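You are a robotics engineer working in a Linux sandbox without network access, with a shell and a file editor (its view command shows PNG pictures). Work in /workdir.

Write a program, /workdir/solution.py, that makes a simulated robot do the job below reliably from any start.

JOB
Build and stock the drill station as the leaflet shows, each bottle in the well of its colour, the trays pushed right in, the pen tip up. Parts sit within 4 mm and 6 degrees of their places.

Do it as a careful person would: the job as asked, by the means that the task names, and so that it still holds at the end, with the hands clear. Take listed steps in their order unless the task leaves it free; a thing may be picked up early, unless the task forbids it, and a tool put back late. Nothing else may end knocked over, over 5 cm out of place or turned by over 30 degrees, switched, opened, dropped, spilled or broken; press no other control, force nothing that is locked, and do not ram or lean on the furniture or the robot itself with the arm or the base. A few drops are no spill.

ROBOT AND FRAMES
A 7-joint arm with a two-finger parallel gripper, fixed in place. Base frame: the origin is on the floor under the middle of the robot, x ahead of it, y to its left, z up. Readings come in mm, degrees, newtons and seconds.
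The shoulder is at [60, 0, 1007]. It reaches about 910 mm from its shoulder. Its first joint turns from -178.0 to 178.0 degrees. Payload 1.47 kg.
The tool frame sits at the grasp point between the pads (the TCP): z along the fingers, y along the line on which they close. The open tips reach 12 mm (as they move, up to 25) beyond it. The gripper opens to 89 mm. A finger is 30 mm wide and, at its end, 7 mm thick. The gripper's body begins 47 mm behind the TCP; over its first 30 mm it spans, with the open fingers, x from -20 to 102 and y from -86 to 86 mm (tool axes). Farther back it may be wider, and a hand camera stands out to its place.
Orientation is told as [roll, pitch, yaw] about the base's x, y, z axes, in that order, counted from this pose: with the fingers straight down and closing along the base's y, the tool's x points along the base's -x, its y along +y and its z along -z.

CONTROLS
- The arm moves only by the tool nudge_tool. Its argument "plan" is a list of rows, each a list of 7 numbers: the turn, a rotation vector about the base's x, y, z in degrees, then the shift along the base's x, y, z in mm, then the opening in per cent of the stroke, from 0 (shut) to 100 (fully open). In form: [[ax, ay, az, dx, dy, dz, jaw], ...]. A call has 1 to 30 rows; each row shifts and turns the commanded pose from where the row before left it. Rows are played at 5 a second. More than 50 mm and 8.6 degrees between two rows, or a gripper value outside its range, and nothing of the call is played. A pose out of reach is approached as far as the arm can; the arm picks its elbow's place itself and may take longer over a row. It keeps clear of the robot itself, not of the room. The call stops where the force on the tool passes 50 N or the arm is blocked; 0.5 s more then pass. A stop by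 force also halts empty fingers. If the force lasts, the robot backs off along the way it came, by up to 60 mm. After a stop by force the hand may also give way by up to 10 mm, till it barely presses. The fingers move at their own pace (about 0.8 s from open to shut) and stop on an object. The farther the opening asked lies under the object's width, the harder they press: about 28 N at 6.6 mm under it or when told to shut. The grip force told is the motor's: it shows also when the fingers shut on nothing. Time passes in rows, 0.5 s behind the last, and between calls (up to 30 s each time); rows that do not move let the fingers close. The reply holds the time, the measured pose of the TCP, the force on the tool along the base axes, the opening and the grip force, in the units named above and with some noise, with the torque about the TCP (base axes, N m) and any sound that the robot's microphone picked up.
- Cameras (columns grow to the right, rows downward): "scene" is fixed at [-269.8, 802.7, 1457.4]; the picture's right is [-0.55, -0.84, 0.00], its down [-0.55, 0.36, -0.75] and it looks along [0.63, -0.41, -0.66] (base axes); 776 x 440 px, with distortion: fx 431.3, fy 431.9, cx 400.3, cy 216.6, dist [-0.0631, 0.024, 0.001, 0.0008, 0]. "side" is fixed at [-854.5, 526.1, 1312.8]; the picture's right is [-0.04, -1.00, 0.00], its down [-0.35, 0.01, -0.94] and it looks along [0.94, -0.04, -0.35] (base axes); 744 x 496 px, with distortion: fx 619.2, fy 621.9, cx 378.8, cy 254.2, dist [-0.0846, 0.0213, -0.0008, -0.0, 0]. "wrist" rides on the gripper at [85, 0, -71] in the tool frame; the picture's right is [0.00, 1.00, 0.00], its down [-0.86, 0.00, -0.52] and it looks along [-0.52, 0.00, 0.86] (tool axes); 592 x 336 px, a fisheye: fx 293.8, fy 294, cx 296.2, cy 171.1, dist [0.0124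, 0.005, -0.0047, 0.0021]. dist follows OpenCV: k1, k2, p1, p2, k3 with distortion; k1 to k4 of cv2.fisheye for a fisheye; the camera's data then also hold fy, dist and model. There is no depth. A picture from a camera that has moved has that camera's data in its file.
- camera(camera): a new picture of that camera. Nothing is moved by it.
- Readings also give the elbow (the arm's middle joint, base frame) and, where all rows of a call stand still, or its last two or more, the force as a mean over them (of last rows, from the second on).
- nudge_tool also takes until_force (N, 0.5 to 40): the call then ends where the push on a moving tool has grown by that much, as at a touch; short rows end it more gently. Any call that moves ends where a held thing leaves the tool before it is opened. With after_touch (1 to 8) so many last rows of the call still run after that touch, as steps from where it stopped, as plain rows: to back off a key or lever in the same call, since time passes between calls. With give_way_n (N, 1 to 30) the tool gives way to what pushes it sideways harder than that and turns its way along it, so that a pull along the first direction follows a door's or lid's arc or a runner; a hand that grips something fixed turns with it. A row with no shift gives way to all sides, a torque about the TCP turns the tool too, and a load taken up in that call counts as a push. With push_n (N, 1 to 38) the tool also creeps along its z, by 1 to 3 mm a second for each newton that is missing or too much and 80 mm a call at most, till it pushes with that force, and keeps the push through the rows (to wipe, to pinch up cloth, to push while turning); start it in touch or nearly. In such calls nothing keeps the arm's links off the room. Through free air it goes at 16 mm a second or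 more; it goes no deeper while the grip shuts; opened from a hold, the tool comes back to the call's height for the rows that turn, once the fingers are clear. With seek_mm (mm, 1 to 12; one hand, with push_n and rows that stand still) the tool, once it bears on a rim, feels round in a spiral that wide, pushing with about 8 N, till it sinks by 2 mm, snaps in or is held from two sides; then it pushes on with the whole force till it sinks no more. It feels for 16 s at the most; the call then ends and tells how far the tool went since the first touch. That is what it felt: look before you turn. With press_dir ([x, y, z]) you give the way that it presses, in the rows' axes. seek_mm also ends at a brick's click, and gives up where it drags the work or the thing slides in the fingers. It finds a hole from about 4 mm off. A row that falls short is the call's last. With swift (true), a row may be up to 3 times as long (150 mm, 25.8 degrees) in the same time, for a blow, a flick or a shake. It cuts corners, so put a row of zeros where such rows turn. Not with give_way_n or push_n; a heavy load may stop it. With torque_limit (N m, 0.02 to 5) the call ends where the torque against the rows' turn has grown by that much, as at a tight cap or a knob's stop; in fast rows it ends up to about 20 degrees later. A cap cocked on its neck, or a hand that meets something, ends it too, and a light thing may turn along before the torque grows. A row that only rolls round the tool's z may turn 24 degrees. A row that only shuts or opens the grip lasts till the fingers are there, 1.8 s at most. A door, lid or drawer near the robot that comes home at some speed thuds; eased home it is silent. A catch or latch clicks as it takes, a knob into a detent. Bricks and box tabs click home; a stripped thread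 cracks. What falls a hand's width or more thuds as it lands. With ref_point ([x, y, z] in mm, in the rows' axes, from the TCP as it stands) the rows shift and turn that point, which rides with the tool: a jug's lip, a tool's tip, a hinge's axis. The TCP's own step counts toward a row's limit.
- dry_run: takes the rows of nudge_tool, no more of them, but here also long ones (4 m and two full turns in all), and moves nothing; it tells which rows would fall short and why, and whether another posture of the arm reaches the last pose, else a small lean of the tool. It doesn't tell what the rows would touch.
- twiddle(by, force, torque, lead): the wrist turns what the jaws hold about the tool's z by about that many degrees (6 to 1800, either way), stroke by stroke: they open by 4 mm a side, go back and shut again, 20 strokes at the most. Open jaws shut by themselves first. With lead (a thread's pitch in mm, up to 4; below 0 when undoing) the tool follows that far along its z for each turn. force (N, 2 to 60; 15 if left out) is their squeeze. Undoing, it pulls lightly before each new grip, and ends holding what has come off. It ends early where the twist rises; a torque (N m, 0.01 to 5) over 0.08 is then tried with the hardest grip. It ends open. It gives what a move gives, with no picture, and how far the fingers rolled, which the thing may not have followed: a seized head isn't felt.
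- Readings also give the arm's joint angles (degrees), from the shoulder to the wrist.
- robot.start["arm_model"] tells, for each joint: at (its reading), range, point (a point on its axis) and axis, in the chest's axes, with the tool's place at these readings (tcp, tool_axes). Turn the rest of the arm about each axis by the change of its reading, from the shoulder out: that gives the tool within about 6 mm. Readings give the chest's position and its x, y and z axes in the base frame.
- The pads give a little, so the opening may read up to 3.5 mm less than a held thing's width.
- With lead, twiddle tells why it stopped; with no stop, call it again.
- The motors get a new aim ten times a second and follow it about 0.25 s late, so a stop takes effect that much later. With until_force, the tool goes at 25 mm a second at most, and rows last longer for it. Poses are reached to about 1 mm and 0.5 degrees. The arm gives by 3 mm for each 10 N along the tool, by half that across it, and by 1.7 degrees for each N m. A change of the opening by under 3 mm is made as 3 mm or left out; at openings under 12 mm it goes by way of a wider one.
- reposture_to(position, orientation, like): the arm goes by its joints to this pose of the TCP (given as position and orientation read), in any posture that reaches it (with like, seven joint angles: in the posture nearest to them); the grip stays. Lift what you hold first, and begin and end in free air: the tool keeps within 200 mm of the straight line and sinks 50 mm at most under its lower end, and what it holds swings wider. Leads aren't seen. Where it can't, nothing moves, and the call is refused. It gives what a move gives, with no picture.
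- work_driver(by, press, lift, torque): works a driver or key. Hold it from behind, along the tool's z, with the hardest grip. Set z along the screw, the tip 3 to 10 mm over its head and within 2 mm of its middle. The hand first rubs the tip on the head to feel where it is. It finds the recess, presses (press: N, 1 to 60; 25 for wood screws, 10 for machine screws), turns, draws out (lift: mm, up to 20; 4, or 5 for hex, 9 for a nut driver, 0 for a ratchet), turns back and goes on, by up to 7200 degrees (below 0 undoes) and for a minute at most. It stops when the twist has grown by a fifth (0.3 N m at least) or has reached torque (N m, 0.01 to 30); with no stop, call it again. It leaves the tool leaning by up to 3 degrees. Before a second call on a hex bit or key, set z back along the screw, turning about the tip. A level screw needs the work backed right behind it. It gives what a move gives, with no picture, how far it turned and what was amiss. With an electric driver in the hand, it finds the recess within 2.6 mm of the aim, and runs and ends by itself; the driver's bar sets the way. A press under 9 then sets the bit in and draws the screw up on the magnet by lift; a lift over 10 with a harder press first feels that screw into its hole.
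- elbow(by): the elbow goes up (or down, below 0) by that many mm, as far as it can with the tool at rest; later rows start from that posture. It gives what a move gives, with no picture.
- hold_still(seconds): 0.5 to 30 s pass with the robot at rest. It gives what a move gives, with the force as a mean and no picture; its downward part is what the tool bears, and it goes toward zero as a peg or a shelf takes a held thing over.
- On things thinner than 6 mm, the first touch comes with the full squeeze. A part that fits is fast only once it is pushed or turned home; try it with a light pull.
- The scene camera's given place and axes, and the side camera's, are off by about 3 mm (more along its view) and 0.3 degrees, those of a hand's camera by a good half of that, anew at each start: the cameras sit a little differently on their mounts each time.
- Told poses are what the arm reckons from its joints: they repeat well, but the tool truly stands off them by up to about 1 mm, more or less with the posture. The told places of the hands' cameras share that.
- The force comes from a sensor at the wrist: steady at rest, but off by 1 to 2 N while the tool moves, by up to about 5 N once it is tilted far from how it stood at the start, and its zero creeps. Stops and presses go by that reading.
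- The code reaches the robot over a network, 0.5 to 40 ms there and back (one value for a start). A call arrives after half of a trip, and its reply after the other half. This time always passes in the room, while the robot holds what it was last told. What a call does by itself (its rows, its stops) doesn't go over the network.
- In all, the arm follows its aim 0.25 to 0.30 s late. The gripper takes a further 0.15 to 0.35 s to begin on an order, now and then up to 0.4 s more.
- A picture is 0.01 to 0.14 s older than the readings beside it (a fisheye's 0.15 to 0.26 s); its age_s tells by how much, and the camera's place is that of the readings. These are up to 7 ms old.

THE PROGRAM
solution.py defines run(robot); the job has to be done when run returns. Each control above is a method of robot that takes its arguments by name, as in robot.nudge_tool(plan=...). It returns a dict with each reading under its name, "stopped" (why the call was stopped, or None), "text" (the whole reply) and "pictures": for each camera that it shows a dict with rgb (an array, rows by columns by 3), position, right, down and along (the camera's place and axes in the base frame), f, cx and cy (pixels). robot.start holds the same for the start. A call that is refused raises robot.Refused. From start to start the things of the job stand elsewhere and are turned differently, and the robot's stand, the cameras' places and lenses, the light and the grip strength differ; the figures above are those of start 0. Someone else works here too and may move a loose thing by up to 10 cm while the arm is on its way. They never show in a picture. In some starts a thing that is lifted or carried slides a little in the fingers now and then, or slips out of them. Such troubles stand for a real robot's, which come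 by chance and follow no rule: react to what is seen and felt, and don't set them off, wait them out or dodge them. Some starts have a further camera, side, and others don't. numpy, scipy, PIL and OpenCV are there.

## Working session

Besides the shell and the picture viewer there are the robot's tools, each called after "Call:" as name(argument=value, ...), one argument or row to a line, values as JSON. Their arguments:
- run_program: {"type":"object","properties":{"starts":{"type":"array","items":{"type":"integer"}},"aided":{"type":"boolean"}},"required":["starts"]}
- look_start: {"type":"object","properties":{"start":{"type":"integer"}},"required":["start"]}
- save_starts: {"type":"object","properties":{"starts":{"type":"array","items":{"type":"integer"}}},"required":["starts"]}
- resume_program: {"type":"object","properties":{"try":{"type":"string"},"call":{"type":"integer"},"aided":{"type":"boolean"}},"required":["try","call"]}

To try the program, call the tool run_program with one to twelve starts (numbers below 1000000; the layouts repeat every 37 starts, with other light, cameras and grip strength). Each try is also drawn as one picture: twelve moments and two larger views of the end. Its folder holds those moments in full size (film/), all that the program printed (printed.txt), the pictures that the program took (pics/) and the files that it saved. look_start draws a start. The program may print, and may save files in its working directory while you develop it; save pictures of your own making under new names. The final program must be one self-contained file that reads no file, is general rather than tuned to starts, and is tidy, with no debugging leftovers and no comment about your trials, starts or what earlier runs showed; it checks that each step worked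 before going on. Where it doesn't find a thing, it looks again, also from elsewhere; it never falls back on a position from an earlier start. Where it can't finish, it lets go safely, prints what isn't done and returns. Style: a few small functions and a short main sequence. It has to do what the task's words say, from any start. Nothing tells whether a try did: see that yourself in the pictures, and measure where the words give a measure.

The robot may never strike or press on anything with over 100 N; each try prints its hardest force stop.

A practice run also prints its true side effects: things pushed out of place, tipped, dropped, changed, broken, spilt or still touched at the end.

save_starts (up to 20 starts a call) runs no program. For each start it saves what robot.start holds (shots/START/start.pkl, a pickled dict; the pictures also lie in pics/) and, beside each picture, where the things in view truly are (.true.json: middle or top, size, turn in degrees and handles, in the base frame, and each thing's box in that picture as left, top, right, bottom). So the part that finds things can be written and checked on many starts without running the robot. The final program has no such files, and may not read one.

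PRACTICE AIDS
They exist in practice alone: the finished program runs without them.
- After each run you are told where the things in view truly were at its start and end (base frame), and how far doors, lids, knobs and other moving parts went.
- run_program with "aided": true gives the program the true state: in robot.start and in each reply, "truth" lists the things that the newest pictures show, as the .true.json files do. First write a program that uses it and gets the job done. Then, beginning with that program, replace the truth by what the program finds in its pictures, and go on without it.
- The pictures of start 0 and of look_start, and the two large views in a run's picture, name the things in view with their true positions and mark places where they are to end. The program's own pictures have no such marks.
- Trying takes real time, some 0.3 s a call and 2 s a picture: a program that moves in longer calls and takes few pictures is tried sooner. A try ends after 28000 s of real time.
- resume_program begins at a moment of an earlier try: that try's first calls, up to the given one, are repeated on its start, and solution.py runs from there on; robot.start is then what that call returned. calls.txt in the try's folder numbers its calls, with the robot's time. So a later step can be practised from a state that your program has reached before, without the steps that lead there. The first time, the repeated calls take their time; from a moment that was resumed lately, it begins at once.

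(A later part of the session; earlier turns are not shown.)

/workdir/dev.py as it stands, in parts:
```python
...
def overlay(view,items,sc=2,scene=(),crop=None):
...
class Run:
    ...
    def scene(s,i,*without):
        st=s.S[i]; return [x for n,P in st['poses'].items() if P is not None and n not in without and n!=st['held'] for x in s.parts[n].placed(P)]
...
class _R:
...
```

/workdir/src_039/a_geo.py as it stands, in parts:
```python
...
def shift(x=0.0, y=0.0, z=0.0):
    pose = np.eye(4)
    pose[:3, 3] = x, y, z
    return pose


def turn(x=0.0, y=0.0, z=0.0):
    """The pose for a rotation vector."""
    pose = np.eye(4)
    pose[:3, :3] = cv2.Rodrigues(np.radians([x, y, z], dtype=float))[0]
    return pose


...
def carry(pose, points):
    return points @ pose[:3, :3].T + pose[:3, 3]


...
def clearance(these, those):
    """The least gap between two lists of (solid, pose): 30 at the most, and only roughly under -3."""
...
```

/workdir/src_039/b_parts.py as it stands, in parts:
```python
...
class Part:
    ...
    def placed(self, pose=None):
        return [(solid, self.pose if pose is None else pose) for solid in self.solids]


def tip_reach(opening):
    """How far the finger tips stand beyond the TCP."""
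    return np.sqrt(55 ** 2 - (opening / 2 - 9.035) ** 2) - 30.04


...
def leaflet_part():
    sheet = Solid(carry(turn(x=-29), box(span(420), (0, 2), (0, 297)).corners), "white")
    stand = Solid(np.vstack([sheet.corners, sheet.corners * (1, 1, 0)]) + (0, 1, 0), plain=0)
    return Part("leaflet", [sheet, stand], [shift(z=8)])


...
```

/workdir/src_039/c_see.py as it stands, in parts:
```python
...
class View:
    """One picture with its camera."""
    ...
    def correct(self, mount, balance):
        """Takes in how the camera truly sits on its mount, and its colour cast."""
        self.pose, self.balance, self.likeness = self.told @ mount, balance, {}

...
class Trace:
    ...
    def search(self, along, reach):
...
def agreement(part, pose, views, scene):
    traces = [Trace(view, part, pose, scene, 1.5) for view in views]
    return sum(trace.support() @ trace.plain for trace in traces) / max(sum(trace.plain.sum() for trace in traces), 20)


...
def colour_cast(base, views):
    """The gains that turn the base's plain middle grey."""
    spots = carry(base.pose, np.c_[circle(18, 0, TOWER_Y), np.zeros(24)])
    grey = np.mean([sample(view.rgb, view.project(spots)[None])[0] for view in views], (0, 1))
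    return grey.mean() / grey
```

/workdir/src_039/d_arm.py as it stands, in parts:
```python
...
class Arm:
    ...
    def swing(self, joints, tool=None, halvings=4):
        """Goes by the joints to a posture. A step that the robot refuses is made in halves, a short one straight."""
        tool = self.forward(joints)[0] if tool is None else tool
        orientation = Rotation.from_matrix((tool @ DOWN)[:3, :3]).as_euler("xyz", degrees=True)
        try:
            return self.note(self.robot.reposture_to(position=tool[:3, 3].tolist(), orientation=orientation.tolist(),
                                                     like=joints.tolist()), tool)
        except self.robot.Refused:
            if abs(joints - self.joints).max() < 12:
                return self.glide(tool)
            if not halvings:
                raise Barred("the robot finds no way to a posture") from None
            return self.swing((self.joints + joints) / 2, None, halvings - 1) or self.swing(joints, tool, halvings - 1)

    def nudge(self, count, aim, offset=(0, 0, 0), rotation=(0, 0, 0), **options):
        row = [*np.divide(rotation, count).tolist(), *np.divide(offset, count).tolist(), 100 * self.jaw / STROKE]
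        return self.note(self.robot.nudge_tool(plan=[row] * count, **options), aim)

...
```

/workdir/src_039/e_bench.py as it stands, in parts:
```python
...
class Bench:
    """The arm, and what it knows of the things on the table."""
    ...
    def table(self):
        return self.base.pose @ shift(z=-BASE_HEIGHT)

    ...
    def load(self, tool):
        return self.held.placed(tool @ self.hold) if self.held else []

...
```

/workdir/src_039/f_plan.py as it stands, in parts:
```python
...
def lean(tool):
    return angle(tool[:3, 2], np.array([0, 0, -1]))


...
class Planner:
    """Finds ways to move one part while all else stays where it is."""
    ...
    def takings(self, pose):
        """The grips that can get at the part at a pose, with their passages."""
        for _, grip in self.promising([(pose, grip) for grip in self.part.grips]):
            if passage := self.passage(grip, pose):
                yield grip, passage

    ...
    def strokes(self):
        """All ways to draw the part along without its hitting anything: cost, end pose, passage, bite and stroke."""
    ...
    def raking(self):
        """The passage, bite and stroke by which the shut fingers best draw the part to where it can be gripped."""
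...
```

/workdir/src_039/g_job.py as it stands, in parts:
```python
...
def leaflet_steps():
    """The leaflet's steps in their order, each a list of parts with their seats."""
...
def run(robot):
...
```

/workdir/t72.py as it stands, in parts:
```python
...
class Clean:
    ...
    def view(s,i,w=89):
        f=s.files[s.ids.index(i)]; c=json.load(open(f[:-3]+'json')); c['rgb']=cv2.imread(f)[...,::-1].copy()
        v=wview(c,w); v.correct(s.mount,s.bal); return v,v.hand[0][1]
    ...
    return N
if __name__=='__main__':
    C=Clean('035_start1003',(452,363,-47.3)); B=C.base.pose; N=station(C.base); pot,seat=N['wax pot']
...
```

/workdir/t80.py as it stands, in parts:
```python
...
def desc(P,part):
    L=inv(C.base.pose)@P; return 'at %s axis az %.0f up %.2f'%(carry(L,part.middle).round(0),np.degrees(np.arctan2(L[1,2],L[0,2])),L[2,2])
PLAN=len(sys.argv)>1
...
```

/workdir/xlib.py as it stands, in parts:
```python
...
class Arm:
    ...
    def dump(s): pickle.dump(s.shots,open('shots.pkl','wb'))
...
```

View /workdir/a.png

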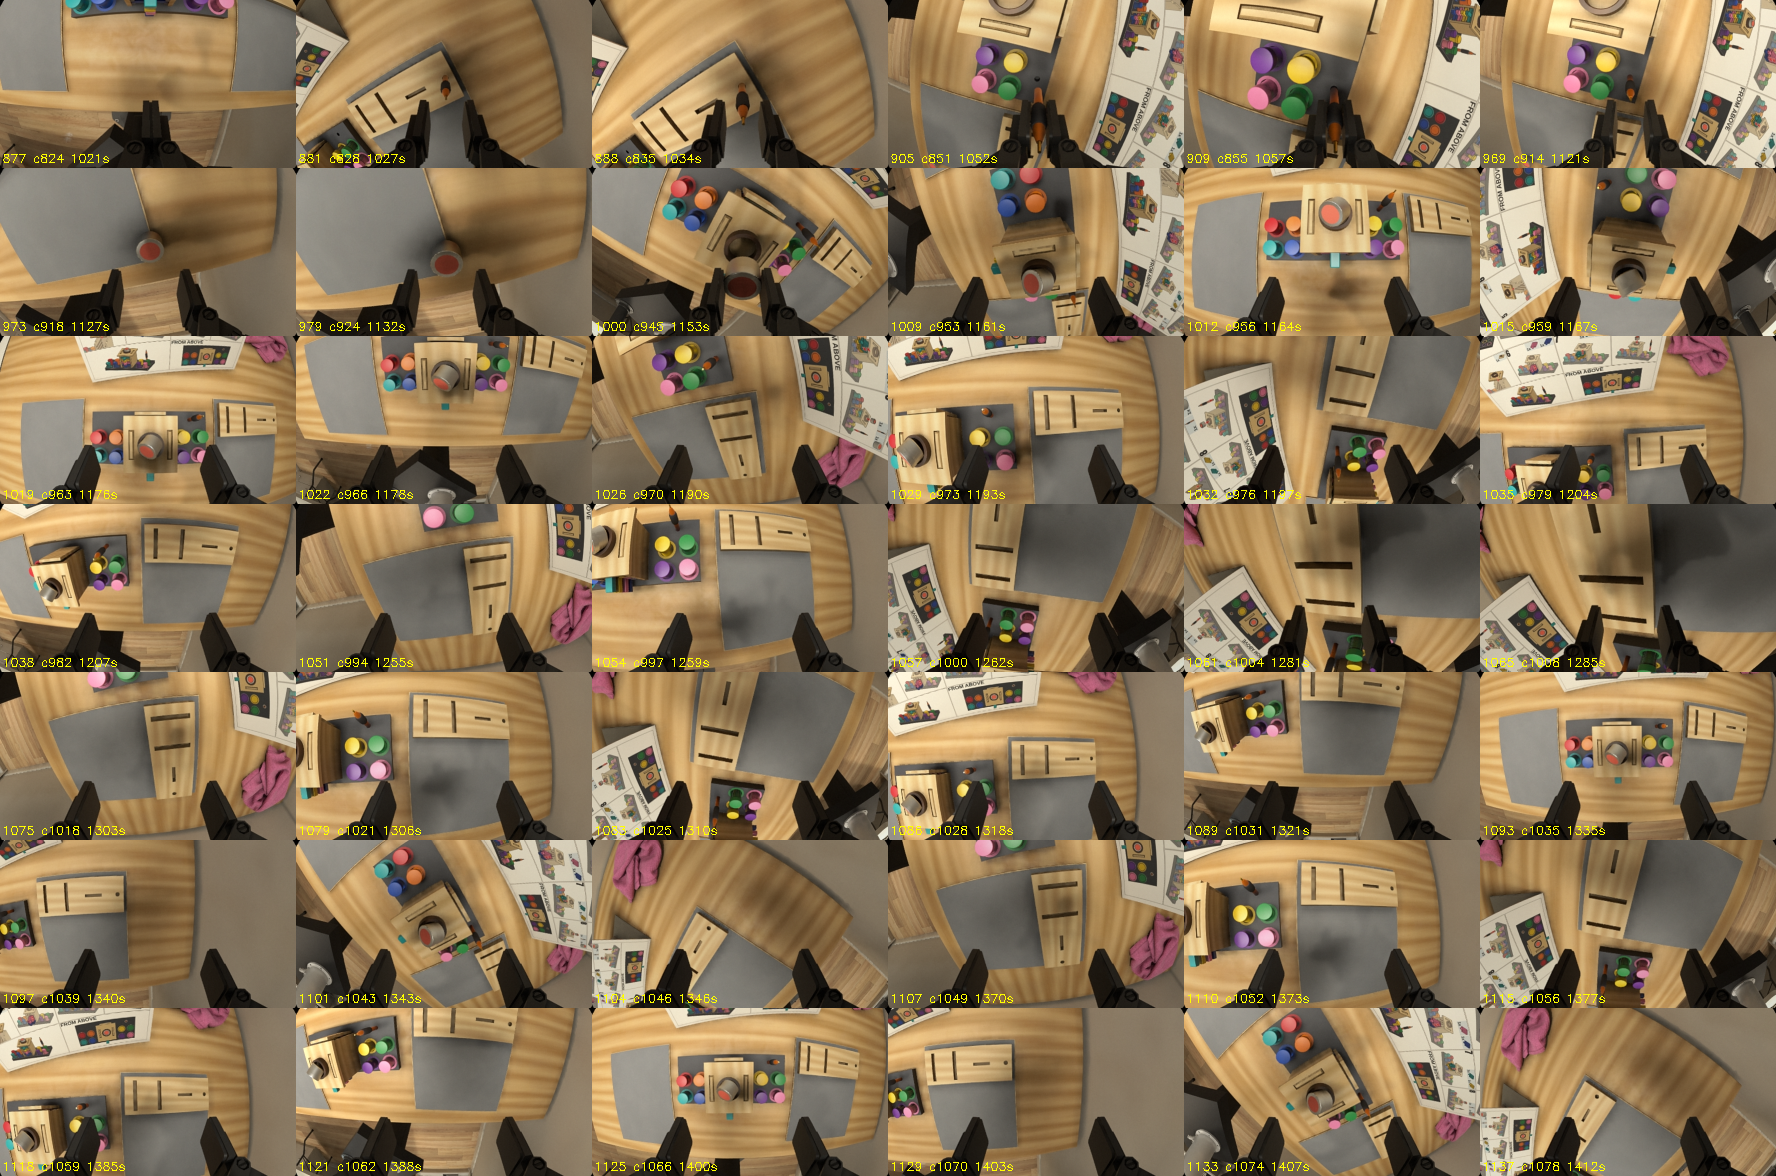

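View /workdir/b.png

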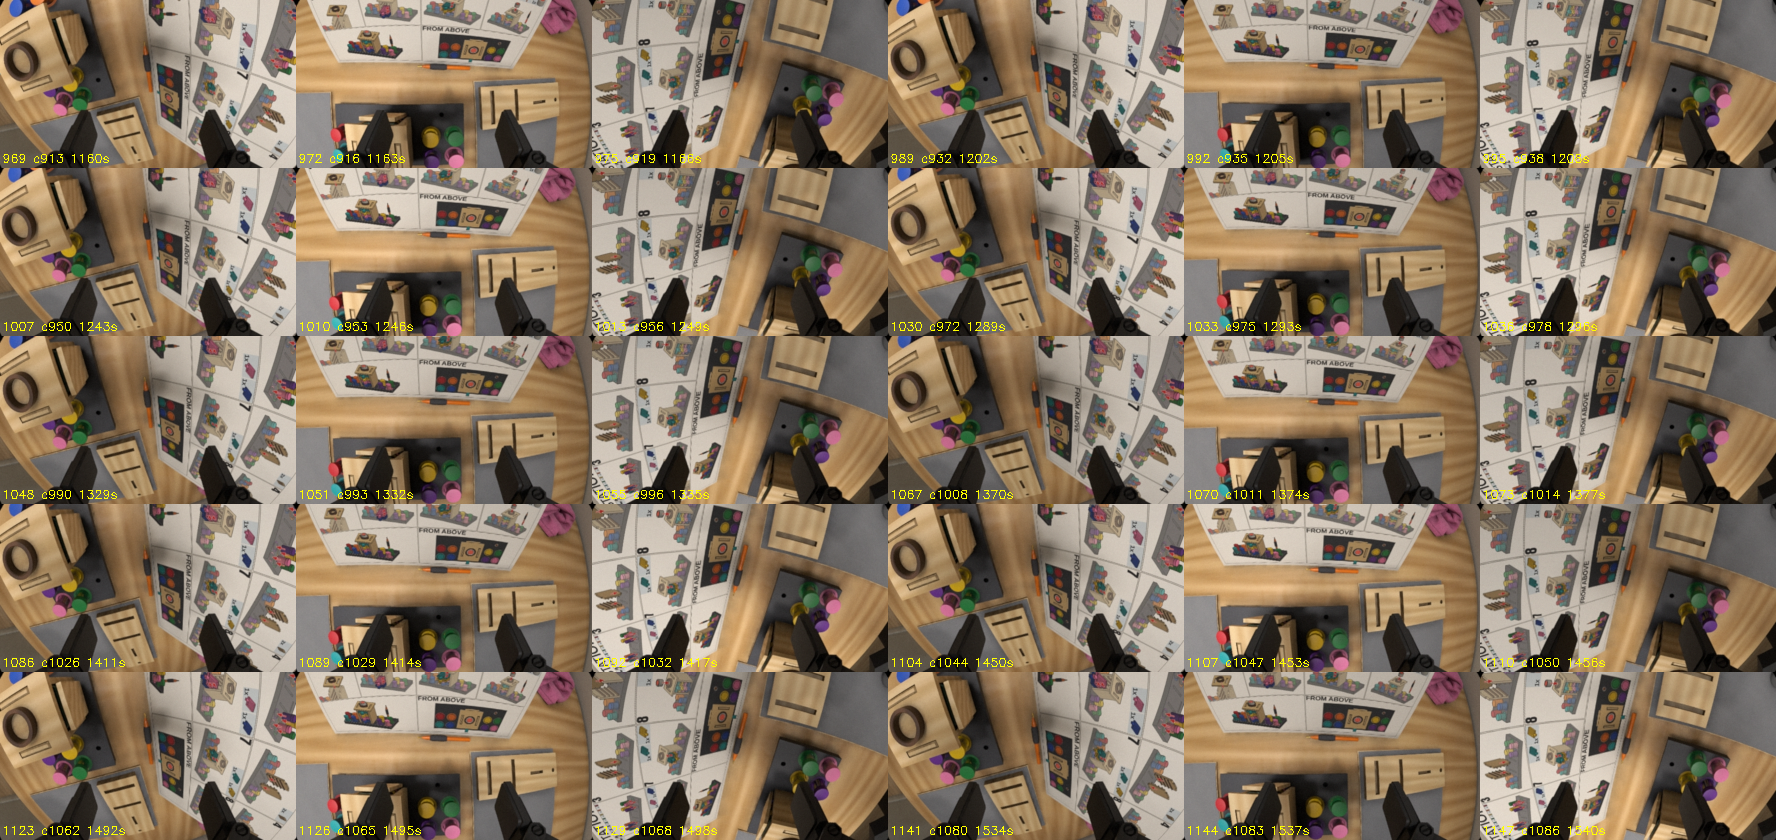

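```bash
cd /workdir; cat > t88.py <<'E'
from t72 import *
import dev
def world(run,b,rack,upto):
    C=Clean(run,b); s=int(run.split('start')[1])
    bench=Bench(dev._R(s%37)); B=bench.base.pose=C.base.pose; bench.rack.pose=shift(*rack[:2],762)@turn(z=rack[2])
    steps=sum(leaflet_steps(),[]); k=[p.name for p,_ in steps].index(upto)
    for p,st in steps[:k]: p.pose=B@st.pose
    leaf=leaflet_part(); bench.things=[bench.base]
    fixed=[]
    for f in glob.glob(C.d+'/pics/000_s*.png'):
        c=json.load(open(f[:-3]+'json')); c['rgb']=cv2.imread(f)[...,::-1].copy(); c.setdefault('model','opencv'); c.setdefault('f',c.get('fx')); v=View(c); v.correct(np.eye(4),colour_cast(bench.base,[v])); fixed.append(v)
    bench.search(leaf,fixed+[C.view(i)[0] for i in C.ids[1:5]],bench.table@shift(0,280),(450,200),cell=6.0)
    bench.fitted=[p for p,_ in steps[:k]]; bench.things=[bench.base,leaf,bench.rack]+[p for p,_ in steps]
    return C,bench,leaf,*steps[k]
def desc(bench,P,part):
    L=inv(bench.base.pose)@P; return 'at %s axis az %.0f up %.2f'%(carry(L,part.middle).round(1),np.degrees(np.arctan2(L[1,2],L[0,2])),L[2,2])
if __name__=='__main__':
    C,bench,leaf,pen,seat=world('039_start1035',(497,429,-46),(745.6,254.2,-44),'pen'); B=bench.base.pose
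    print('leaf',(inv(B)@leaf.pose).round(2)[:3])
    V=[C.view(i)[0] for i in (969,972,975)]; pen.last_seen=carry(bench.table,np.array([100,100,0]))
    bench.search(pen,V,bench.table@shift(100,100),(150,150)); print(desc(bench,pen.pose,pen),agreement(pen,pen.pose,V,bench.scene(pen)),'gap to leaf',clearance(pen.placed(),leaf.placed()),'dist',norm((carry(pen.pose,pen.middle)-bench.arm.shoulder)[:2]))
    pickle.dump(dict(base=B,mount=C.mount,bal=C.bal,rack=bench.rack.pose,leaf=leaf.pose,pen=pen.pose),open('c1035.pkl','wb'))
    pl=Planner(bench,pen); print('takings',len(list(pl.takings(pen.pose))))
    S=sorted(pl.strokes(),key=first_of); print(len(S))
    for s in S[:6]+S[-2:]: print(round(s[0],1),'tip',carry(inv(B)@s[2].tool,np.array([0,0,tip_reach(0)])).round(1),'lean',round(lean(s[2].tool)),'y',(inv(B)@s[2].tool)[:3,1].round(2),'bite',s[3],(B[:3,:3].T@s[4]).round(0),any(pl.takings(s[1])))
    r=pl.raking(); print('chosen',carry(inv(B)@r[0].tool,np.array([0,0,tip_reach(0)])).round(1),lean(r[0].tool),r[1],(B[:3,:3].T@r[2]).round(0))
    ims=[cv2.resize(overlay(v,[(pen,pen.pose),(leaf,leaf.pose)],3,(),None),None,fx=1,fy=1) for v in V[1:2]]
    cv2.imwrite('a.png',ims[0][200:620,500:1400,::-1])
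E
python t88.py; awk '$2>1100 && $2<1210' runs/039_start1035/calls.txt | cut -d' ' -f1,2,4 | sed 's/nudge_tool/n/;s/reposture_to/r/' | tr '\n' ';'
```

```text
leaf [[ 1.0000e+00  5.0000e-02  0.0000e+00  5.8300e+01]
 [-5.0000e-02  1.0000e+00 -0.0000e+00  1.4954e+02]
 [-0.0000e+00  0.0000e+00  1.0000e+00 -1.2860e+01]]
at [106.1 141.8 -15.4] axis az 178 up -0.00 0.7232073217202928 gap to leaf -0.6808883390898925 dist 761.1761848318351
takings 0
4
45.8 tip [104.8 144.   -4.1] lean 20 y [0.12 0.93 0.34] bite 1.2 [ 3.  1. -0.] False
45.8 tip [104.8 144.   -4.1] lean 20 y [-0.12 -0.93 -0.34] bite 1.2 [ 3.  1. -0.] False
45.9 tip [111.7 143.9  -4.1] lean 20 y [0.12 0.93 0.34] bite 1.2 [ 1.  1. -0.] False
45.9 tip [111.7 143.9  -4.1] lean 20 y [-0.12 -0.93 -0.34] bite 1.2 [ 1.  1. -0.] False
45.9 tip [111.7 143.9  -4.1] lean 20 y [0.12 0.93 0.34] bite 1.2 [ 1.  1. -0.] False
45.9 tip [111.7 143.9  -4.1] lean 20 y [-0.12 -0.93 -0.34] bite 1.2 [ 1.  1. -0.] False
chosen [104.8 144.   -4.1] 20.000000000314866 1.2 [ 3.  1. -0.]
881 1100.6 r;882 1102.4 n;883 1103.1 n;884 1103.9 n;885 1104.8 n;886 1107.6 n;887 1111.5 n;888 1112.2 n;889 1113.2 n;890 1115.1 n;891 1116.5 r;892 1118.2 n;893 1119.0 n;894 1119.0 camera;895 1121.3 r;896 1122.1 n;897 1122.1 camera;898 1124.4 r;899 1125.1 n;900 1125.1 camera;901 1141.9 r;902 1144.2 r;903 1145.9 n;904 1146.7 n;905 1149.4 n;906 1153.2 n;907 1154.0 n;908 1154.9 n;909 1156.9 n;910 1158.2 r;911 1160.0 n;912 1160.7 n;913 1160.7 camera;914 1163.1 r;915 1163.8 n;916 1163.8 camera;917 1166.1 r;918 1166.8 n;919 1166.8 camera;920 1183.6 r;921 1185.9 r;922 1187.6 n;923 1188.4 n;924 1191.1 n;925 1195.1 n;926 1195.8 n;927 1196.8 n;928 1198.7 n;929 1200.1 r;930 1201.9 n;931 1202.6 n;932 1202.6 camera;933 1205.0 r;934 1205.7 n;935 1205.7 camera;936 1208.0 r;937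 1208.7 n;938 1208.7 camera;
```

View /workdir/a.png

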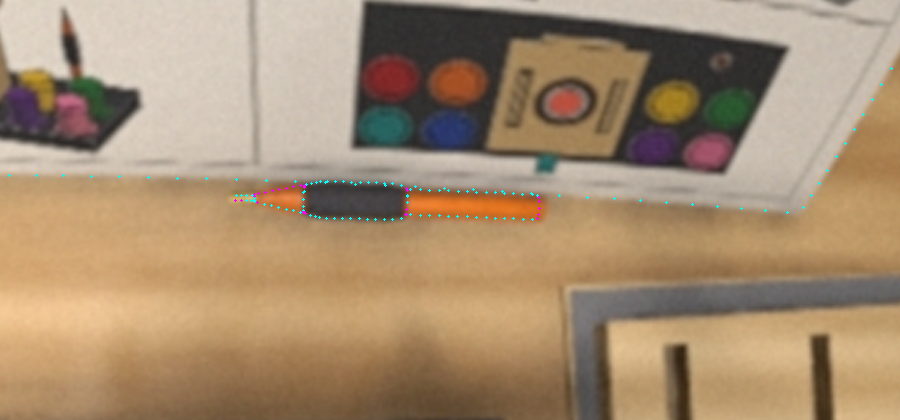

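```bash
cd /workdir && wc -l src/*.py solution.py && cat src/f_plan.py
```

```text
   161 src/a_geo.py
   225 src/b_parts.py
   337 src/c_see.py
   191 src/d_arm.py
   294 src/e_bench.py
   228 src/f_plan.py
   366 src/g_job.py
   123 src/z_debug.py
  1802 solution.py
  3727 total
# ---------------------------------------------------------------- choosing how to take a part

@dataclass(eq=False)
class Seat:
    """Where a part is to go, in the station's frame."""
    pose: np.ndarray
    depth: float                # how far it slides in
    way_out: tuple = (0, 0, 1)
    ride: float = 0.0           # how high over its seat it slides
    final: bool = True          # False where it is only set down
    proof: float = SURE         # the agreement that shows the part to be in; less where little of it can be seen

    def short_by(self, distance):
        """The shift, in the station's frame, of a part that still has so far to go."""
        return distance * np.array(self.way_out, float) + (0, 0, self.ride)


@dataclass(eq=False)
class Passage:
    """The hand's way between free air and a part: straight down from the hover, then along the lane."""
    tool: np.ndarray
    hover: np.ndarray
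    postures: list              # (cost, joints at the hover), the easiest first
    opening: float

    @property
    def rise(self):
        return self.hover[2, 3] - self.tool[2, 3]


class Plan:
    """A grip with its two passages; goal is the seat's pose, or one that is alike."""

    def __init__(self, grip, seat, taking, placing, goal):
        self.grip, self.seat, self.taking, self.placing, self.goal = grip, seat, taking, placing, goal
        self.cost, self.start, self.end = min(
            ((grip.cost + first + second + abs(start - end) @ [1, 1, 1, 1, 2, 1, 0.5] / 120, start, end)
             for (first, start), (second, end) in product(taking.postures, placing.postures)), key=first_of)


def lean(tool):
    return angle(tool[:3, 2], np.array([0, 0, -1]))


def alike(part, pose):
    """All poses in which the part looks as at this one."""
    return [pose @ turn(z=spin) for spin in range(0, 360, part.period or 15)]


def seat_near(station, part, seat):
    """Of the poses in which the part would sit right, the one nearest to its own."""
    return min((station @ pose for pose in alike(part, seat.pose)), key=lambda pose: norm(pose - part.pose))


def misfit(station, part, seat):
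    """How far the part is off a seat, 1 being the tolerance."""
    goal = seat_near(station, part, seat)
    offset, rotation = difference(goal @ shift(*part.middle), part.pose @ shift(*part.middle))
    return max(norm(offset) / 4, norm(rotation) / 6)


class Planner:
    """Finds ways to move one part while all else stays where it is."""

    def __init__(self, bench, part):
        self.arm, self.part, self.station, self.known = bench.arm, part, bench.base.pose, {}
        self.scene, self.obstacles, self.attainable = bench.scene(part), bench.obstacles(part), bench.attainable
        self.roomy = self.scene + [(TABLE, bench.table @ shift(z=bench.headroom))]
        self.berth_free = part.berth is not None and bench.vacant(part, part.berth, bench.rack)

    def passage(self, grip, pose, lane=(0, 0, 0), gaps=(8, 4.5)):
        """The way to the part at a pose with this grip, or None. The fingers stand off by the wider gap if they can."""
        key = (np.round(pose @ grip.tool, 2) + 0).tobytes(), grip.width, gaps
            self.known[key] = self.sweep(grip, pose, np.array(lane), gaps)

    def sweep(self, grip, pose, lane, gaps):
        arm, part, tool = self.arm, self.part, pose @ grip.tool
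        if not arm.within_reach(tool):
            return None
        wide, narrow = (clearance(hand_at(tool, grip.width + 2 * gap), self.obstacles) for gap in gaps)
        gap, least = (gaps[0], wide) if wide > min(narrow, 4) - 0.5 else (gaps[1], narrow)
        steps = [share * lane for share in np.linspace(0, 1, 1 + int(norm(lane) / 20))[1:]]
        steps += [lane + (0, 0, height) for height in range(12, 220, 12)]
        tools, opening = [tool], grip.width + 2 * gap
        for step in steps:
            tools.insert(0, shift(*step) @ tool)
            hand = hand_at(tools[0], opening)
            least = min(least, clearance(hand, self.obstacles))
            if least < 0.8:
                return None
            if step[2] > 40 and min(clearance(hand, self.roomy + part.placed(pose)),
                                    clearance(part.placed(shift(*step) @ pose), self.roomy)) > 22:
                break
        cost, postures = lean(tool) / 10 + max(5 - least, 0) + (gaps[0] - gap) / 2, []
        for guess in arm.postures(tool):
            track = arm.follow(tools[:-1:2] + [tool], guess)
            if track and self.attainable(track[0]) and all(clearance(arm.links(j), self.obstacles) > 0 for j in track):
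                postures.append((cost + max(map(arm.strain, track)), track[0]))
        return Passage(tool, tools[0], sorted(postures, key=first_of), opening) if postures else None

    def promising(self, pairs):
        """Of (pose, grip) pairs, those with the hand from above, the easiest first."""
        def effort(pair):
            tool = pair[0] @ pair[1].tool
            return lean(tool) / 10 + abs(self.arm.roll(tool)) / 90 + pair[1].cost

        return sorted((pair for pair in pairs if lean(pair[0] @ pair[1].tool) < 58), key=effort)

    def takings(self, pose):
        """The grips that can get at the part at a pose, with their passages."""
        for _, grip in self.promising([(pose, grip) for grip in self.part.grips]):
            if passage := self.passage(grip, pose):
                yield grip, passage

    def way_in(self, grip, seat):
        """The best (passage, goal) that brings the part, held with this grip, into the seat, or None."""
        lane = self.station[:3, :3] @ seat.short_by(seat.depth + 8) * (seat.ride > 0)
        found = [(self.passage(grip, self.station @ goal, lane, (5, 3)), goal)
                 for goal, _ in self.promising([(goal, grip) for goal in alike(self.part, seat.pose)])]
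        return min(filter(first_of, found), key=lambda entry: entry[0].postures[0][0], default=None)

    def best(self, pose, seat, enough):
        """The best of the first few plans that move the part from a pose into a seat, or None."""
        plans = (Plan(grip, seat, taking, *placing)
                 for grip, taking in self.takings(pose) if (placing := self.way_in(grip, seat)))
        return min(islice(plans, enough), key=lambda plan: plan.cost, default=None)

    def spots(self, rest):
        """Free places before the base where the part could be set down, turned as in this pose."""
        rest = shift(z=-BASE_HEIGHT) @ self.part.resting(rest, MAT - 1 if rest[2, 2] > 0.99 else 0)
        yaws = sorted(range(-150, 181, 30), key=abs) if self.part.period or abs(rest[2, 2]) < 0.99 else [0]
        for y, yaw in product((-108, -135), yaws):
            poses = [shift(x, y) @ turn(z=yaw) @ rest for x in (30, 0, 60, -30, 90, -60, 120)]
            rooms = [clearance(self.part.placed(self.station @ pose), self.scene) // 5 for pose in poses]
            if max(rooms) > 0:
                yield Seat(poses[np.argmax(rooms)], 0, final=False)

    def stopovers(self):
        """Where the part would rest no less upright than it did: in the rack, or on the table."""
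        part = self.part
        if self.berth_free:
            yield Seat(inv(self.station) @ part.berth, TAB, final=False)
        for rest in part.rests[bool(part.slots):]:
            if rest[2, 2] > part.pose[2, 2] - 0.6:
                yield from self.spots(rest)

    def anywhere(self):
        return chain(self.stopovers(), self.spots(self.part.pose))

    def elsewhere(self, stopovers):
        return (stopover for stopover in stopovers if misfit(self.station, self.part, stopover) > 2)

    def detours(self, seats):
        """Plans to the stopovers from which a second one leads into one of the seats, each with the cost of the two."""
        for stopover in self.elsewhere(self.stopovers()):
            onward = next(filter(None, (self.best(self.station @ stopover.pose, seat, 1) for seat in seats)), None)
            if first := onward and self.best(self.part.pose, stopover, 3):
                risk = max(-100 - carry(stopover.pose, self.part.middle)[1], 0) / 10     # near the table's edge
                yield (first.cost + onward.cost) / 2 + 10 + risk, first

    def move(self, seat):
        """A plan that leads into the seat, to a stopover on the way there, or at least into the open; or None."""
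        pose = self.part.pose
        direct = self.best(pose, seat, 6)
        if direct and direct.cost < 22:
            return direct
        choices = ([(direct.cost, direct)] if direct else []) + list(self.detours([seat]))
        if not choices and any(self.takings(pose)):
            gates = [stopover for stopover in self.stopovers() if self.best(self.station @ stopover.pose, seat, 1)]
            choices = list(self.detours(gates))
        if choices:
            return min(choices, key=first_of)[1]
        return next(filter(None, (self.best(pose, stopover, 3) for stopover in self.elsewhere(self.anywhere()))), None)

    def onward(self, hold, seats):
        """A plan that brings the held part, as it now sits in the fingers, into one of the seats or sets it down."""
        arm = self.arm
        grip, here = Grip(inv(hold), arm.opening), Passage(arm.tool, arm.tool, [(0, arm.joints)], arm.opening)
        for seat in chain(seats, self.anywhere()):
            if placing := self.way_in(grip, seat):
                return Plan(grip, seat, here, *placing)
        raise Setback(f"the {self.part.name} cannot be put down as it is held")

    def rakes(self, way):
        """Ways for the shut hand to get behind the part or on its top: passage, point, bite and longest stroke."""
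        part, corners = self.part, carry(self.part.pose, self.part.corners)
        top = corners[corners[:, 2] > corners[:, 2].max() - 1.5].mean(0)
        ends = carry(part.pose, np.outer([0.25, 1.75], part.middle))[:, :2]
        holds = [(np.r_[end, corners[:, 2].min() + 2], -way, -1.5, 120) for end in ends]
        # a round thing rolls out from under the tips, so its stroke is short
        holds += [(top - trail * way, UP, 1.2, 40 if part.period else 2 * trail) for trail in (4, 10)]
        for (point, out, bite, longest), tilt, spin in product(holds, (0, 20, 45), range(0, 360, 90)):
            tool = turn(z=self.arm.bearing(top)) @ turn(y=-tilt) @ turn(z=spin) @ DOWN
            tips = carry(tool, np.vstack([finger.corners for finger in hand_solids(0)[:2]]))
            tips = tips[tips[:, 2] < tips[:, 2].min() + 0.5]
            tool = shift(*point - tips[tips @ way < (tips @ way).min() + 3].mean(0)) @ tool
            while clearance(hand_at(tool, 0), part.placed()) < 2:
                tool, point = shift(*out) @ tool, point + out
            if passage := self.passage(Grip(inv(part.pose) @ tool, 0), part.pose, gaps=(0, 0)):
                yield passage, point, bite, longest

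    def strokes(self):
        """All ways to draw the part along without its hitting anything: cost, end pose, passage, bite and stroke."""
        part = self.part
        least = min(clearance(part.placed(), self.scene) - 1, 3)
        for way in (turn(z=heading)[:3, 0] for heading in range(0, 360, 30)):
            snagged = sum(at @ way > 0.75 for at in part.snags)
            for passage, point, bite, longest in self.rakes(way):
                for stroke in np.linspace(0, longest * way, 7)[1:]:
                    pose = part.dragged(point, stroke)
                    room = clearance(part.placed(pose), self.scene)
                    if min(room, clearance(hand_at(shift(*stroke) @ passage.tool, 0), self.scene)) < least:
                        break
                    distance = norm((carry(pose, part.middle) - self.arm.shoulder)[:2])
                    remote = 0.2 * max(abs(distance - 450) - 100, 0)
                    cost = remote - min(room, 15) + bite + passage.postures[0][0] / 10 + 15 * snagged
                    yield cost, pose, passage, bite, stroke

    def raking(self):
        """The passage, bite and stroke by which the shut fingers best draw the part to where it can be gripped."""
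        strokes = [] if self.part.racked else sorted(self.strokes(), key=first_of)
        if not strokes:
            raise Setback(f"the fingers cannot get at the {self.part.name}")
        return next((stroke for stroke in strokes if any(self.takings(stroke[1]))), strokes[0])[2:]
```

```bash
cd /workdir && cat src/e_bench.py
```

```text
# ---------------------------------------------------------------- the bench: what is where

SURE, SEEN, CONFIRMED = 0.62, 0.42, 0.24    # the agreement that ends a search; counts as found; as still there
TABLE_DROP = 267.0                      # about how far the table lies under the shoulder
TABLE = box(span(2400), span(2400), (-200, 0))
WALLS = [box(span(200, end * 700), span(1600), (0, 800)) for end in (-1, 1)]     # the table may end at a wall
COLUMN = turned([(60, -600), (60, 60)])
# where on the table to look (from the base's middle), from how far, and the hand's spin and lean
SURVEY_LOOKS = (((-330, -30, 390, 0, 15), (-400, -40, 330, 70, 10), (340, -10, 400, 0, 15), (390, -40, 340, -70, 10),
                 (290, 50, 330, 0, 25)),
                ((-300, 60, 420, 40, 25), (-330, -130, 380, -30, 10), (330, -130, 380, 30, 10),
                 (330, 80, 400, -40, 25)))
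# the same from where a part was lost, with the half width of the area to search
SEARCH_LOOKS = ((150, ((0, 0, 300, 80, 0), (0, 0, 320, 0, 35), (0, 0, 300, -80, 0))),
                (250, ((0, 100, 380, 0, 35), (0, -100, 380, 0, 0))),
                (420, ((-230, 0, 400, 0, 20), (230, 0, 400, 0, 20), (-230, 0, 350, 60, 5), (230, 0, 350, -60, 5))))


class Bench:
    """The arm, and what it knows of the things on the table."""

    def __init__(self, robot):
        self.arm, self.base, self.rack = Arm(robot), base_part(), rack_part()
        self.things, self.mount, self.balance = [self.base], np.eye(4), np.ones(3)
        self.held = self.hold = None    # the part in the fingers and its pose in the tool frame
        self.fitted = []                # the parts that are in their seats
        self.doubtful = []              # those of them that no picture has shown to be right in
        self.shunned = []               # the room that the wrist was bound for when the arm met something
        self.barred = []                # the postures to which no way was found

    @property
    def table(self):
        return self.base.pose @ shift(z=-BASE_HEIGHT)

    @property
    def headroom(self):
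        """How high loose things stand over the table; any of them may have been moved."""
        loose = [thing for thing in self.things if thing.grips and not thing.slots and thing not in self.fitted]
        return MAT + 2 + max((np.ptp(thing.corners[:, 2]) for thing in loose), default=50)

    def scene(self, *without):
        return [piece for thing in self.things if thing.pose is not None and thing not in without + (self.held,)
                for piece in thing.placed()]

    def obstacles(self, *without, headroom=0.0):
        square = self.table
        if self.rack.pose is not None:  # it stands squarer on the table than the base does
            square[:3, :3] = self.rack.pose[:3, :3]
        room = [(TABLE, self.table @ shift(z=headroom)), (COLUMN, shift(*self.arm.shoulder))]
        return self.scene(*without) + room + [(wall, square) for wall in WALLS] + self.shunned

    def load(self, tool):
        return self.held.placed(tool @ self.hold) if self.held else []

    def snap(self):
        self.arm.rest()                 # the picture lags behind the arm
        picture = self.arm.robot.camera(camera="wrist")["pictures"]["wrist"]
        view = View(picture, hand_at(self.arm.tool, self.arm.opening)[:6])
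        view.correct(self.mount, self.balance)
        return view

    def room(self, joints, obstacles):
        """How far the hand, the wrist and the load keep from the obstacles in this posture."""
        tool = self.arm.forward(joints)[0]
        return clearance(hand_at(tool, self.arm.opening) + self.arm.links(joints) + self.load(tool), obstacles)

    def strides(self, start, end):
        """The postures on the way between two. A load goes in short steps, so that it is not flung if it slips."""
        offset, rotation = difference(self.arm.forward(start)[0], self.arm.forward(end)[0])
        laden = max(norm(offset) / 40, norm(rotation) / 25) if self.held else 0
        return list(np.linspace(start, end, 2 + int(max(abs(end - start)[[0, 4, 5]].max() / 75, laden)))[1:])

    def route(self, end):
        """Postures that lead to the end clear of everything, the arm raised no more than need be."""
        start, obstacles = self.arm.joints, self.obstacles(headroom=self.headroom)
        margin = min(15, self.room(start, obstacles) - 3, self.room(end, obstacles) - 3)

        def free(a, b):
            count = int(abs(b - a) @ [0.5, 0.5, 0.3, 0.4, 0.2, 0.2, 0.1]) + 3
            return all(self.room(joints, obstacles) > margin for joints in np.linspace(a, b, count)[1:])

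        for detour in self.arm.detours(start, end, haven=carry(self.table, 250 * UP)):
            legs = list(zip([start] + detour, detour + [end]))
            if all(free(*leg) for leg in legs):
                return [joints for leg in legs for joints in self.strides(*leg)]
        raise Barred("no free way")

    def swing(self, joints, tool=None):
        stopped = self.arm.swing(joints, tool)
        self.check_load(stopped)
        if stopped:
            self.shunned += self.arm.links(joints)[:1]
        self.check(stopped)

    def travel(self, tool, joints):
        """Goes to a posture; where the way is barred, straight up first and straight down at the end."""
        arm = self.arm
        for lift in (0, 80, 160):
            high = shift(z=lift) @ tool
            end = arm.solve(high, joints) if lift else None
            try:
                for via in self.route(joints if end is None else end)[:-1]:
                    self.swing(via)
                if end is None:
                    return self.swing(joints, tool)
                self.swing(end, high)
                return self.check(arm.glide(tool))
            except Barred:
                self.check(arm.advance(80 * UP * (arm.tool[2, 3] < arm.shoulder[2] + 100)))
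        self.shunned, self.barred = [], self.barred + [joints]
        raise Barred("the arm finds no way")

    def attainable(self, joints):
        return all(abs(joints - barred).max() > 12 for barred in self.barred)

    def check_load(self, stopped=None):
        if self.held and stopped:
            self.arm.grip(0)            # fingers that have lost their load take a moment to shut
        if self.held and self.arm.opening < 2.5:
            raise Setback(f"the {self.held.name} slipped out of the fingers")

    def check(self, stopped):
        """Raises if the load is gone or a move in free air was stopped."""
        self.check_load(stopped)
        if stopped:
            raise Setback(f"a move was stopped: {stopped}")

    def look(self, point, distance, spin=0, lean=20):
        """Views of a point: one, or none if it is out of reach. Spin 0 has the base's length across the picture."""
        arm = self.arm
        bearing, heading = arm.bearing(point), np.degrees(np.arctan2(*self.base.pose[1::-1, 1]))
        for tilt in sorted(range(0, 56, 5), key=lambda tilt: abs(tilt - lean)):
            tool = turn(z=bearing) @ turn(y=-tilt) @ turn(z=heading - bearing + spin + 180) @ DOWN
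            tool[:3, 3] = point - tool[:3, :3] @ (CAMERA + distance * GAZE)
            joints = arm.solve(tool, arm.postures(tool)[0])
            if joints is not None and clearance(hand_at(tool, STROKE) + arm.links(joints),
                                                self.obstacles(headroom=self.headroom)) > 20:
                try:
                    self.travel(tool, joints)
                except Barred:
                    break
                if not self.held and arm.jaw < STROKE:
                    arm.grip(STROKE)
                return [self.snap()]
        return []

    def vacant(self, part, pose, *holder):
        """Tells whether the other things leave the part room at this pose. It may reach into the base's hollows."""
        sunk = any(solid.gap(carry(inv(at) @ pose, part.middle)[None]) < 0 for solid, at in self.scene(part)[:1])
        solids = part.placed(pose) + part.placed(shift(z=4) @ pose)     # there is no room under what lies on a mat
        return not sunk and clearance(solids, self.scene(part, self.base, *holder)) > -2.5

    def credit(self, part, pose, views):
        """The most that a lost part's agreement counts for: it has to show twice, and to be possible."""
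        local, middle = inv(self.base.pose) @ pose, carry(pose, part.middle)
        socketed = local[2, 2] > 0.97 and any(norm(local[:2, 3] - mark.centre[:2]) < 8 for mark in self.base.marks)
        if not socketed and clearance(part.placed(pose), self.base.placed()) < -4:
            return 0.0
        if sum(norm(middle - mirage) < 15 for mirage in part.mirages) > 1:
            return 0.0
        return sorted(agreement(part, pose, [view], self.scene(part)) for view in views)[-2:][0] + 0.2

    def likeliest(self, part, guesses, views, spread, *holder):
        """The best fit from guesses that are off by up to spread, and how well it agrees."""
        scene, reaches = self.scene(part), NARROW if spread[0] < 25 else WIDE
        found = [settle(part, guess, views, scene, spread, 0.04, reaches) for guess in guesses]
        found += [settle(part, part.swung(pose, 180), views, scene, spread, 0.04, reaches)
                  for pose, _ in sorted(found, key=score_of)[-2:]]
        found = [(pose, score + lid_bonus(part, pose, views, scene)) for pose, score in found]
        found = [(pose, score if part.last_seen is None else min(score, self.credit(part, pose, views)))
                 for pose, score in found if score > SEEN and self.vacant(part, pose, *holder)]
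        return max(found + [(None, 0)], key=score_of)

    def guesses(self, part, rests, views, area, size, cell, count):
        for rest in rests:
            poses = candidates(part, rest, views, area, size, cell)
            yield from islice((pose for pose in poses if self.vacant(part, pose)), count)

    def grounded(self, part, pose, views):
        """The pose refitted at the height of the table or a mat, if it is about there."""
        height = carry(inv(self.table) @ pose, part.corners)[:, 2].min()
        above = min(height, height - MAT, key=abs)
        if above > 4:
            return pose
        return fit(part, shift(z=-above) @ pose, views, self.scene(part), (8, 8, 0.01, 0.01, 0.01, 5))[0]

    def search(self, part, views, area, size, cell=2.0):
        """Finds a part in the rack or within an area of the table; its pose is None if it is not seen there."""
        slots = [] if self.rack.pose is None else [self.rack.pose @ shift(end * slot) @ turn(z=spin)
                                                   for slot in part.slots for end in (-1, 1) for spin in (0, 180)]
        slots = [slot for slot in slots if self.vacant(part, slot, self.rack)]
        pose, score = self.likeliest(part, slots, views, (10, 10, 0.5), self.rack)
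        if score > SEEN:
            part.pose, part.berth = pose, pose if part.berth is None else part.berth
            return True
        guesses = self.guesses(part, part.rests, views, area, size, cell, int(2 * cell))
        if part.lidded:                 # on its side it looks much the same whichever way it points
            guesses = [part.swung(guess, spin) for guess in guesses for spin in range(0, 360, 90)]
        pose, score = self.likeliest(part, guesses, views, [5 * cell] * 3)
        sure = score > SURE or score > SEEN and hollow_shows(part, pose, views, self.scene(part))
        if not sure and part.last_seen is not None and len(views) > 1:
            rough = chain(self.guesses(part, part.tumbles(), views, area, size, 3.0, 1), part.jolts() * 2)
            guesses = [grope(part, guess, views, self.scene(part)) for guess in rough]
            guesses += [part.overturned(pose)] if score > SEEN and part.hollow else []
            askew, better = self.likeliest(part, guesses, views, (5, 5, 5), self.rack)
            if better > max(score, SEEN) + 0.08:
                pose, score = askew, better
        part.pose = None if score < SEEN else self.grounded(part, pose, views) if cell < 4 else pose
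        return part.pose is not None


def measure_base(bench):
    """Measures the base and the hand camera from close by; returns the views, or none if the base is not there."""
    base = bench.base
    views = [view for how in ((330, 0, 20), (270, 90, 0), (270, -90, 0), (260, 0, 0))
             for view in bench.look(base.pose[:3, 3], *how)]
    if len(views) < 2:
        return []
    base.pose, _ = fit(base, base.pose, views[:1], [], (30, 30, 10, 0.01, 0.01, 10), reaches=(12, 8, 5))
    base.pose, mount = calibrate(base, views)
    for view in views:
        view.correct(mount, np.ones(3))
    if agreement(base, base.pose, views, []) < 0.6:
        return []
    bench.mount, bench.balance = mount, colour_cast(base, views)
    for view in views:
        view.correct(bench.mount, bench.balance)
    return views


def find_base(bench, views):
    """Finds the base in these views or, failing that, by looking round; returns close views of it."""
    base, foot = bench.base, shift(*bench.arm.shoulder) @ shift(z=-TABLE_DROP)
    for bearing in (30, -10, 70, 30):
        if bench.search(base, views, foot @ shift(400), (450, 800), cell=4.0):
            close = measure_base(bench)
            if close:
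                return close
        base.pose = foot @ turn(z=bearing) @ shift(450, 0, BASE_HEIGHT) @ turn(z=-90)
        views = [view for view in views if view.hand] + bench.look(base.pose[:3, 3], 450)
    raise Setback("the base was not found")


def survey(bench, parts):
    """Finds the base, the leaflet behind it, and the rack and the parts on both sides of it."""
    first = [View(picture) for picture in bench.arm.robot.start["pictures"].values()]
    views, leaflet = find_base(bench, first), leaflet_part()
    fixed = [view for view in first if view.lens["model"] != "fisheye"]
    for view in fixed:
        view.correct(np.eye(4), colour_cast(bench.base, [view]))
    things = sorted([bench.rack] + parts, key=lambda thing: -thing.solids[0].radius)
    bench.things += [leaflet] + things
    bench.search(leaflet, fixed + views, bench.table @ shift(0, 280), (450, 200), cell=6.0)
    for looks in SURVEY_LOOKS:
        views += [view for x, y, *how in looks for view in bench.look(carry(bench.table, np.array([x, y, 0])), *how)]
        missing = [thing for thing in things if thing.pose is None]
        if all([bench.search(thing, views, bench.table @ shift(0, -40), (620, 240)) for thing in missing]):
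            return


def track_base(bench, views, lost=False):
    """Brings the base's pose, and that of all that stands in it, up to date; tells whether it was seen."""
    base, before = bench.base, bench.base.pose
    scene, guesses = bench.scene(base) + bench.load(bench.arm.tool), around(before, 6)
    if lost:
        scene, guesses = [], candidates(base, base.rests[0], views, bench.table, (130, 130), 3)[:6]
    pose, score = best_fit(base, guesses, views, scene, (4, 4, 0.3, 0.01, 0.01, 2), 0.6)
    if score > SEEN:
        for thing in bench.fitted + [base]:
            thing.pose = pose @ inv(before) @ thing.pose
    return score > SEEN


def look_round(bench, part, near):
    """Searches for a part near a point, and then further off."""
    views, area = [], shift(*near[:2] - bench.table[:2, 3]) @ bench.table
    for size, looks in SEARCH_LOOKS:
        views += [view for x, y, *how in looks for view in bench.look(carry(area, np.array([x, y, 0])), *how)]
        if views and bench.search(part, views, area, (size, min(size, 320))):
            return True
    return False


def find_again(bench, part):
    """Looks for a part whose place is not known; one that turns up far from where it was lost gets a closer look."""
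    near = bench.table[:3, 3] if part.last_seen is None else part.last_seen
    if not look_round(bench, part, near):
        print(f"the {part.name} was not found")
        part.mirages.clear()
        return False
    found = carry(part.pose, part.middle)
    return norm((found - near)[:2]) < 110 or look_round(bench, part.lose(), found)
```

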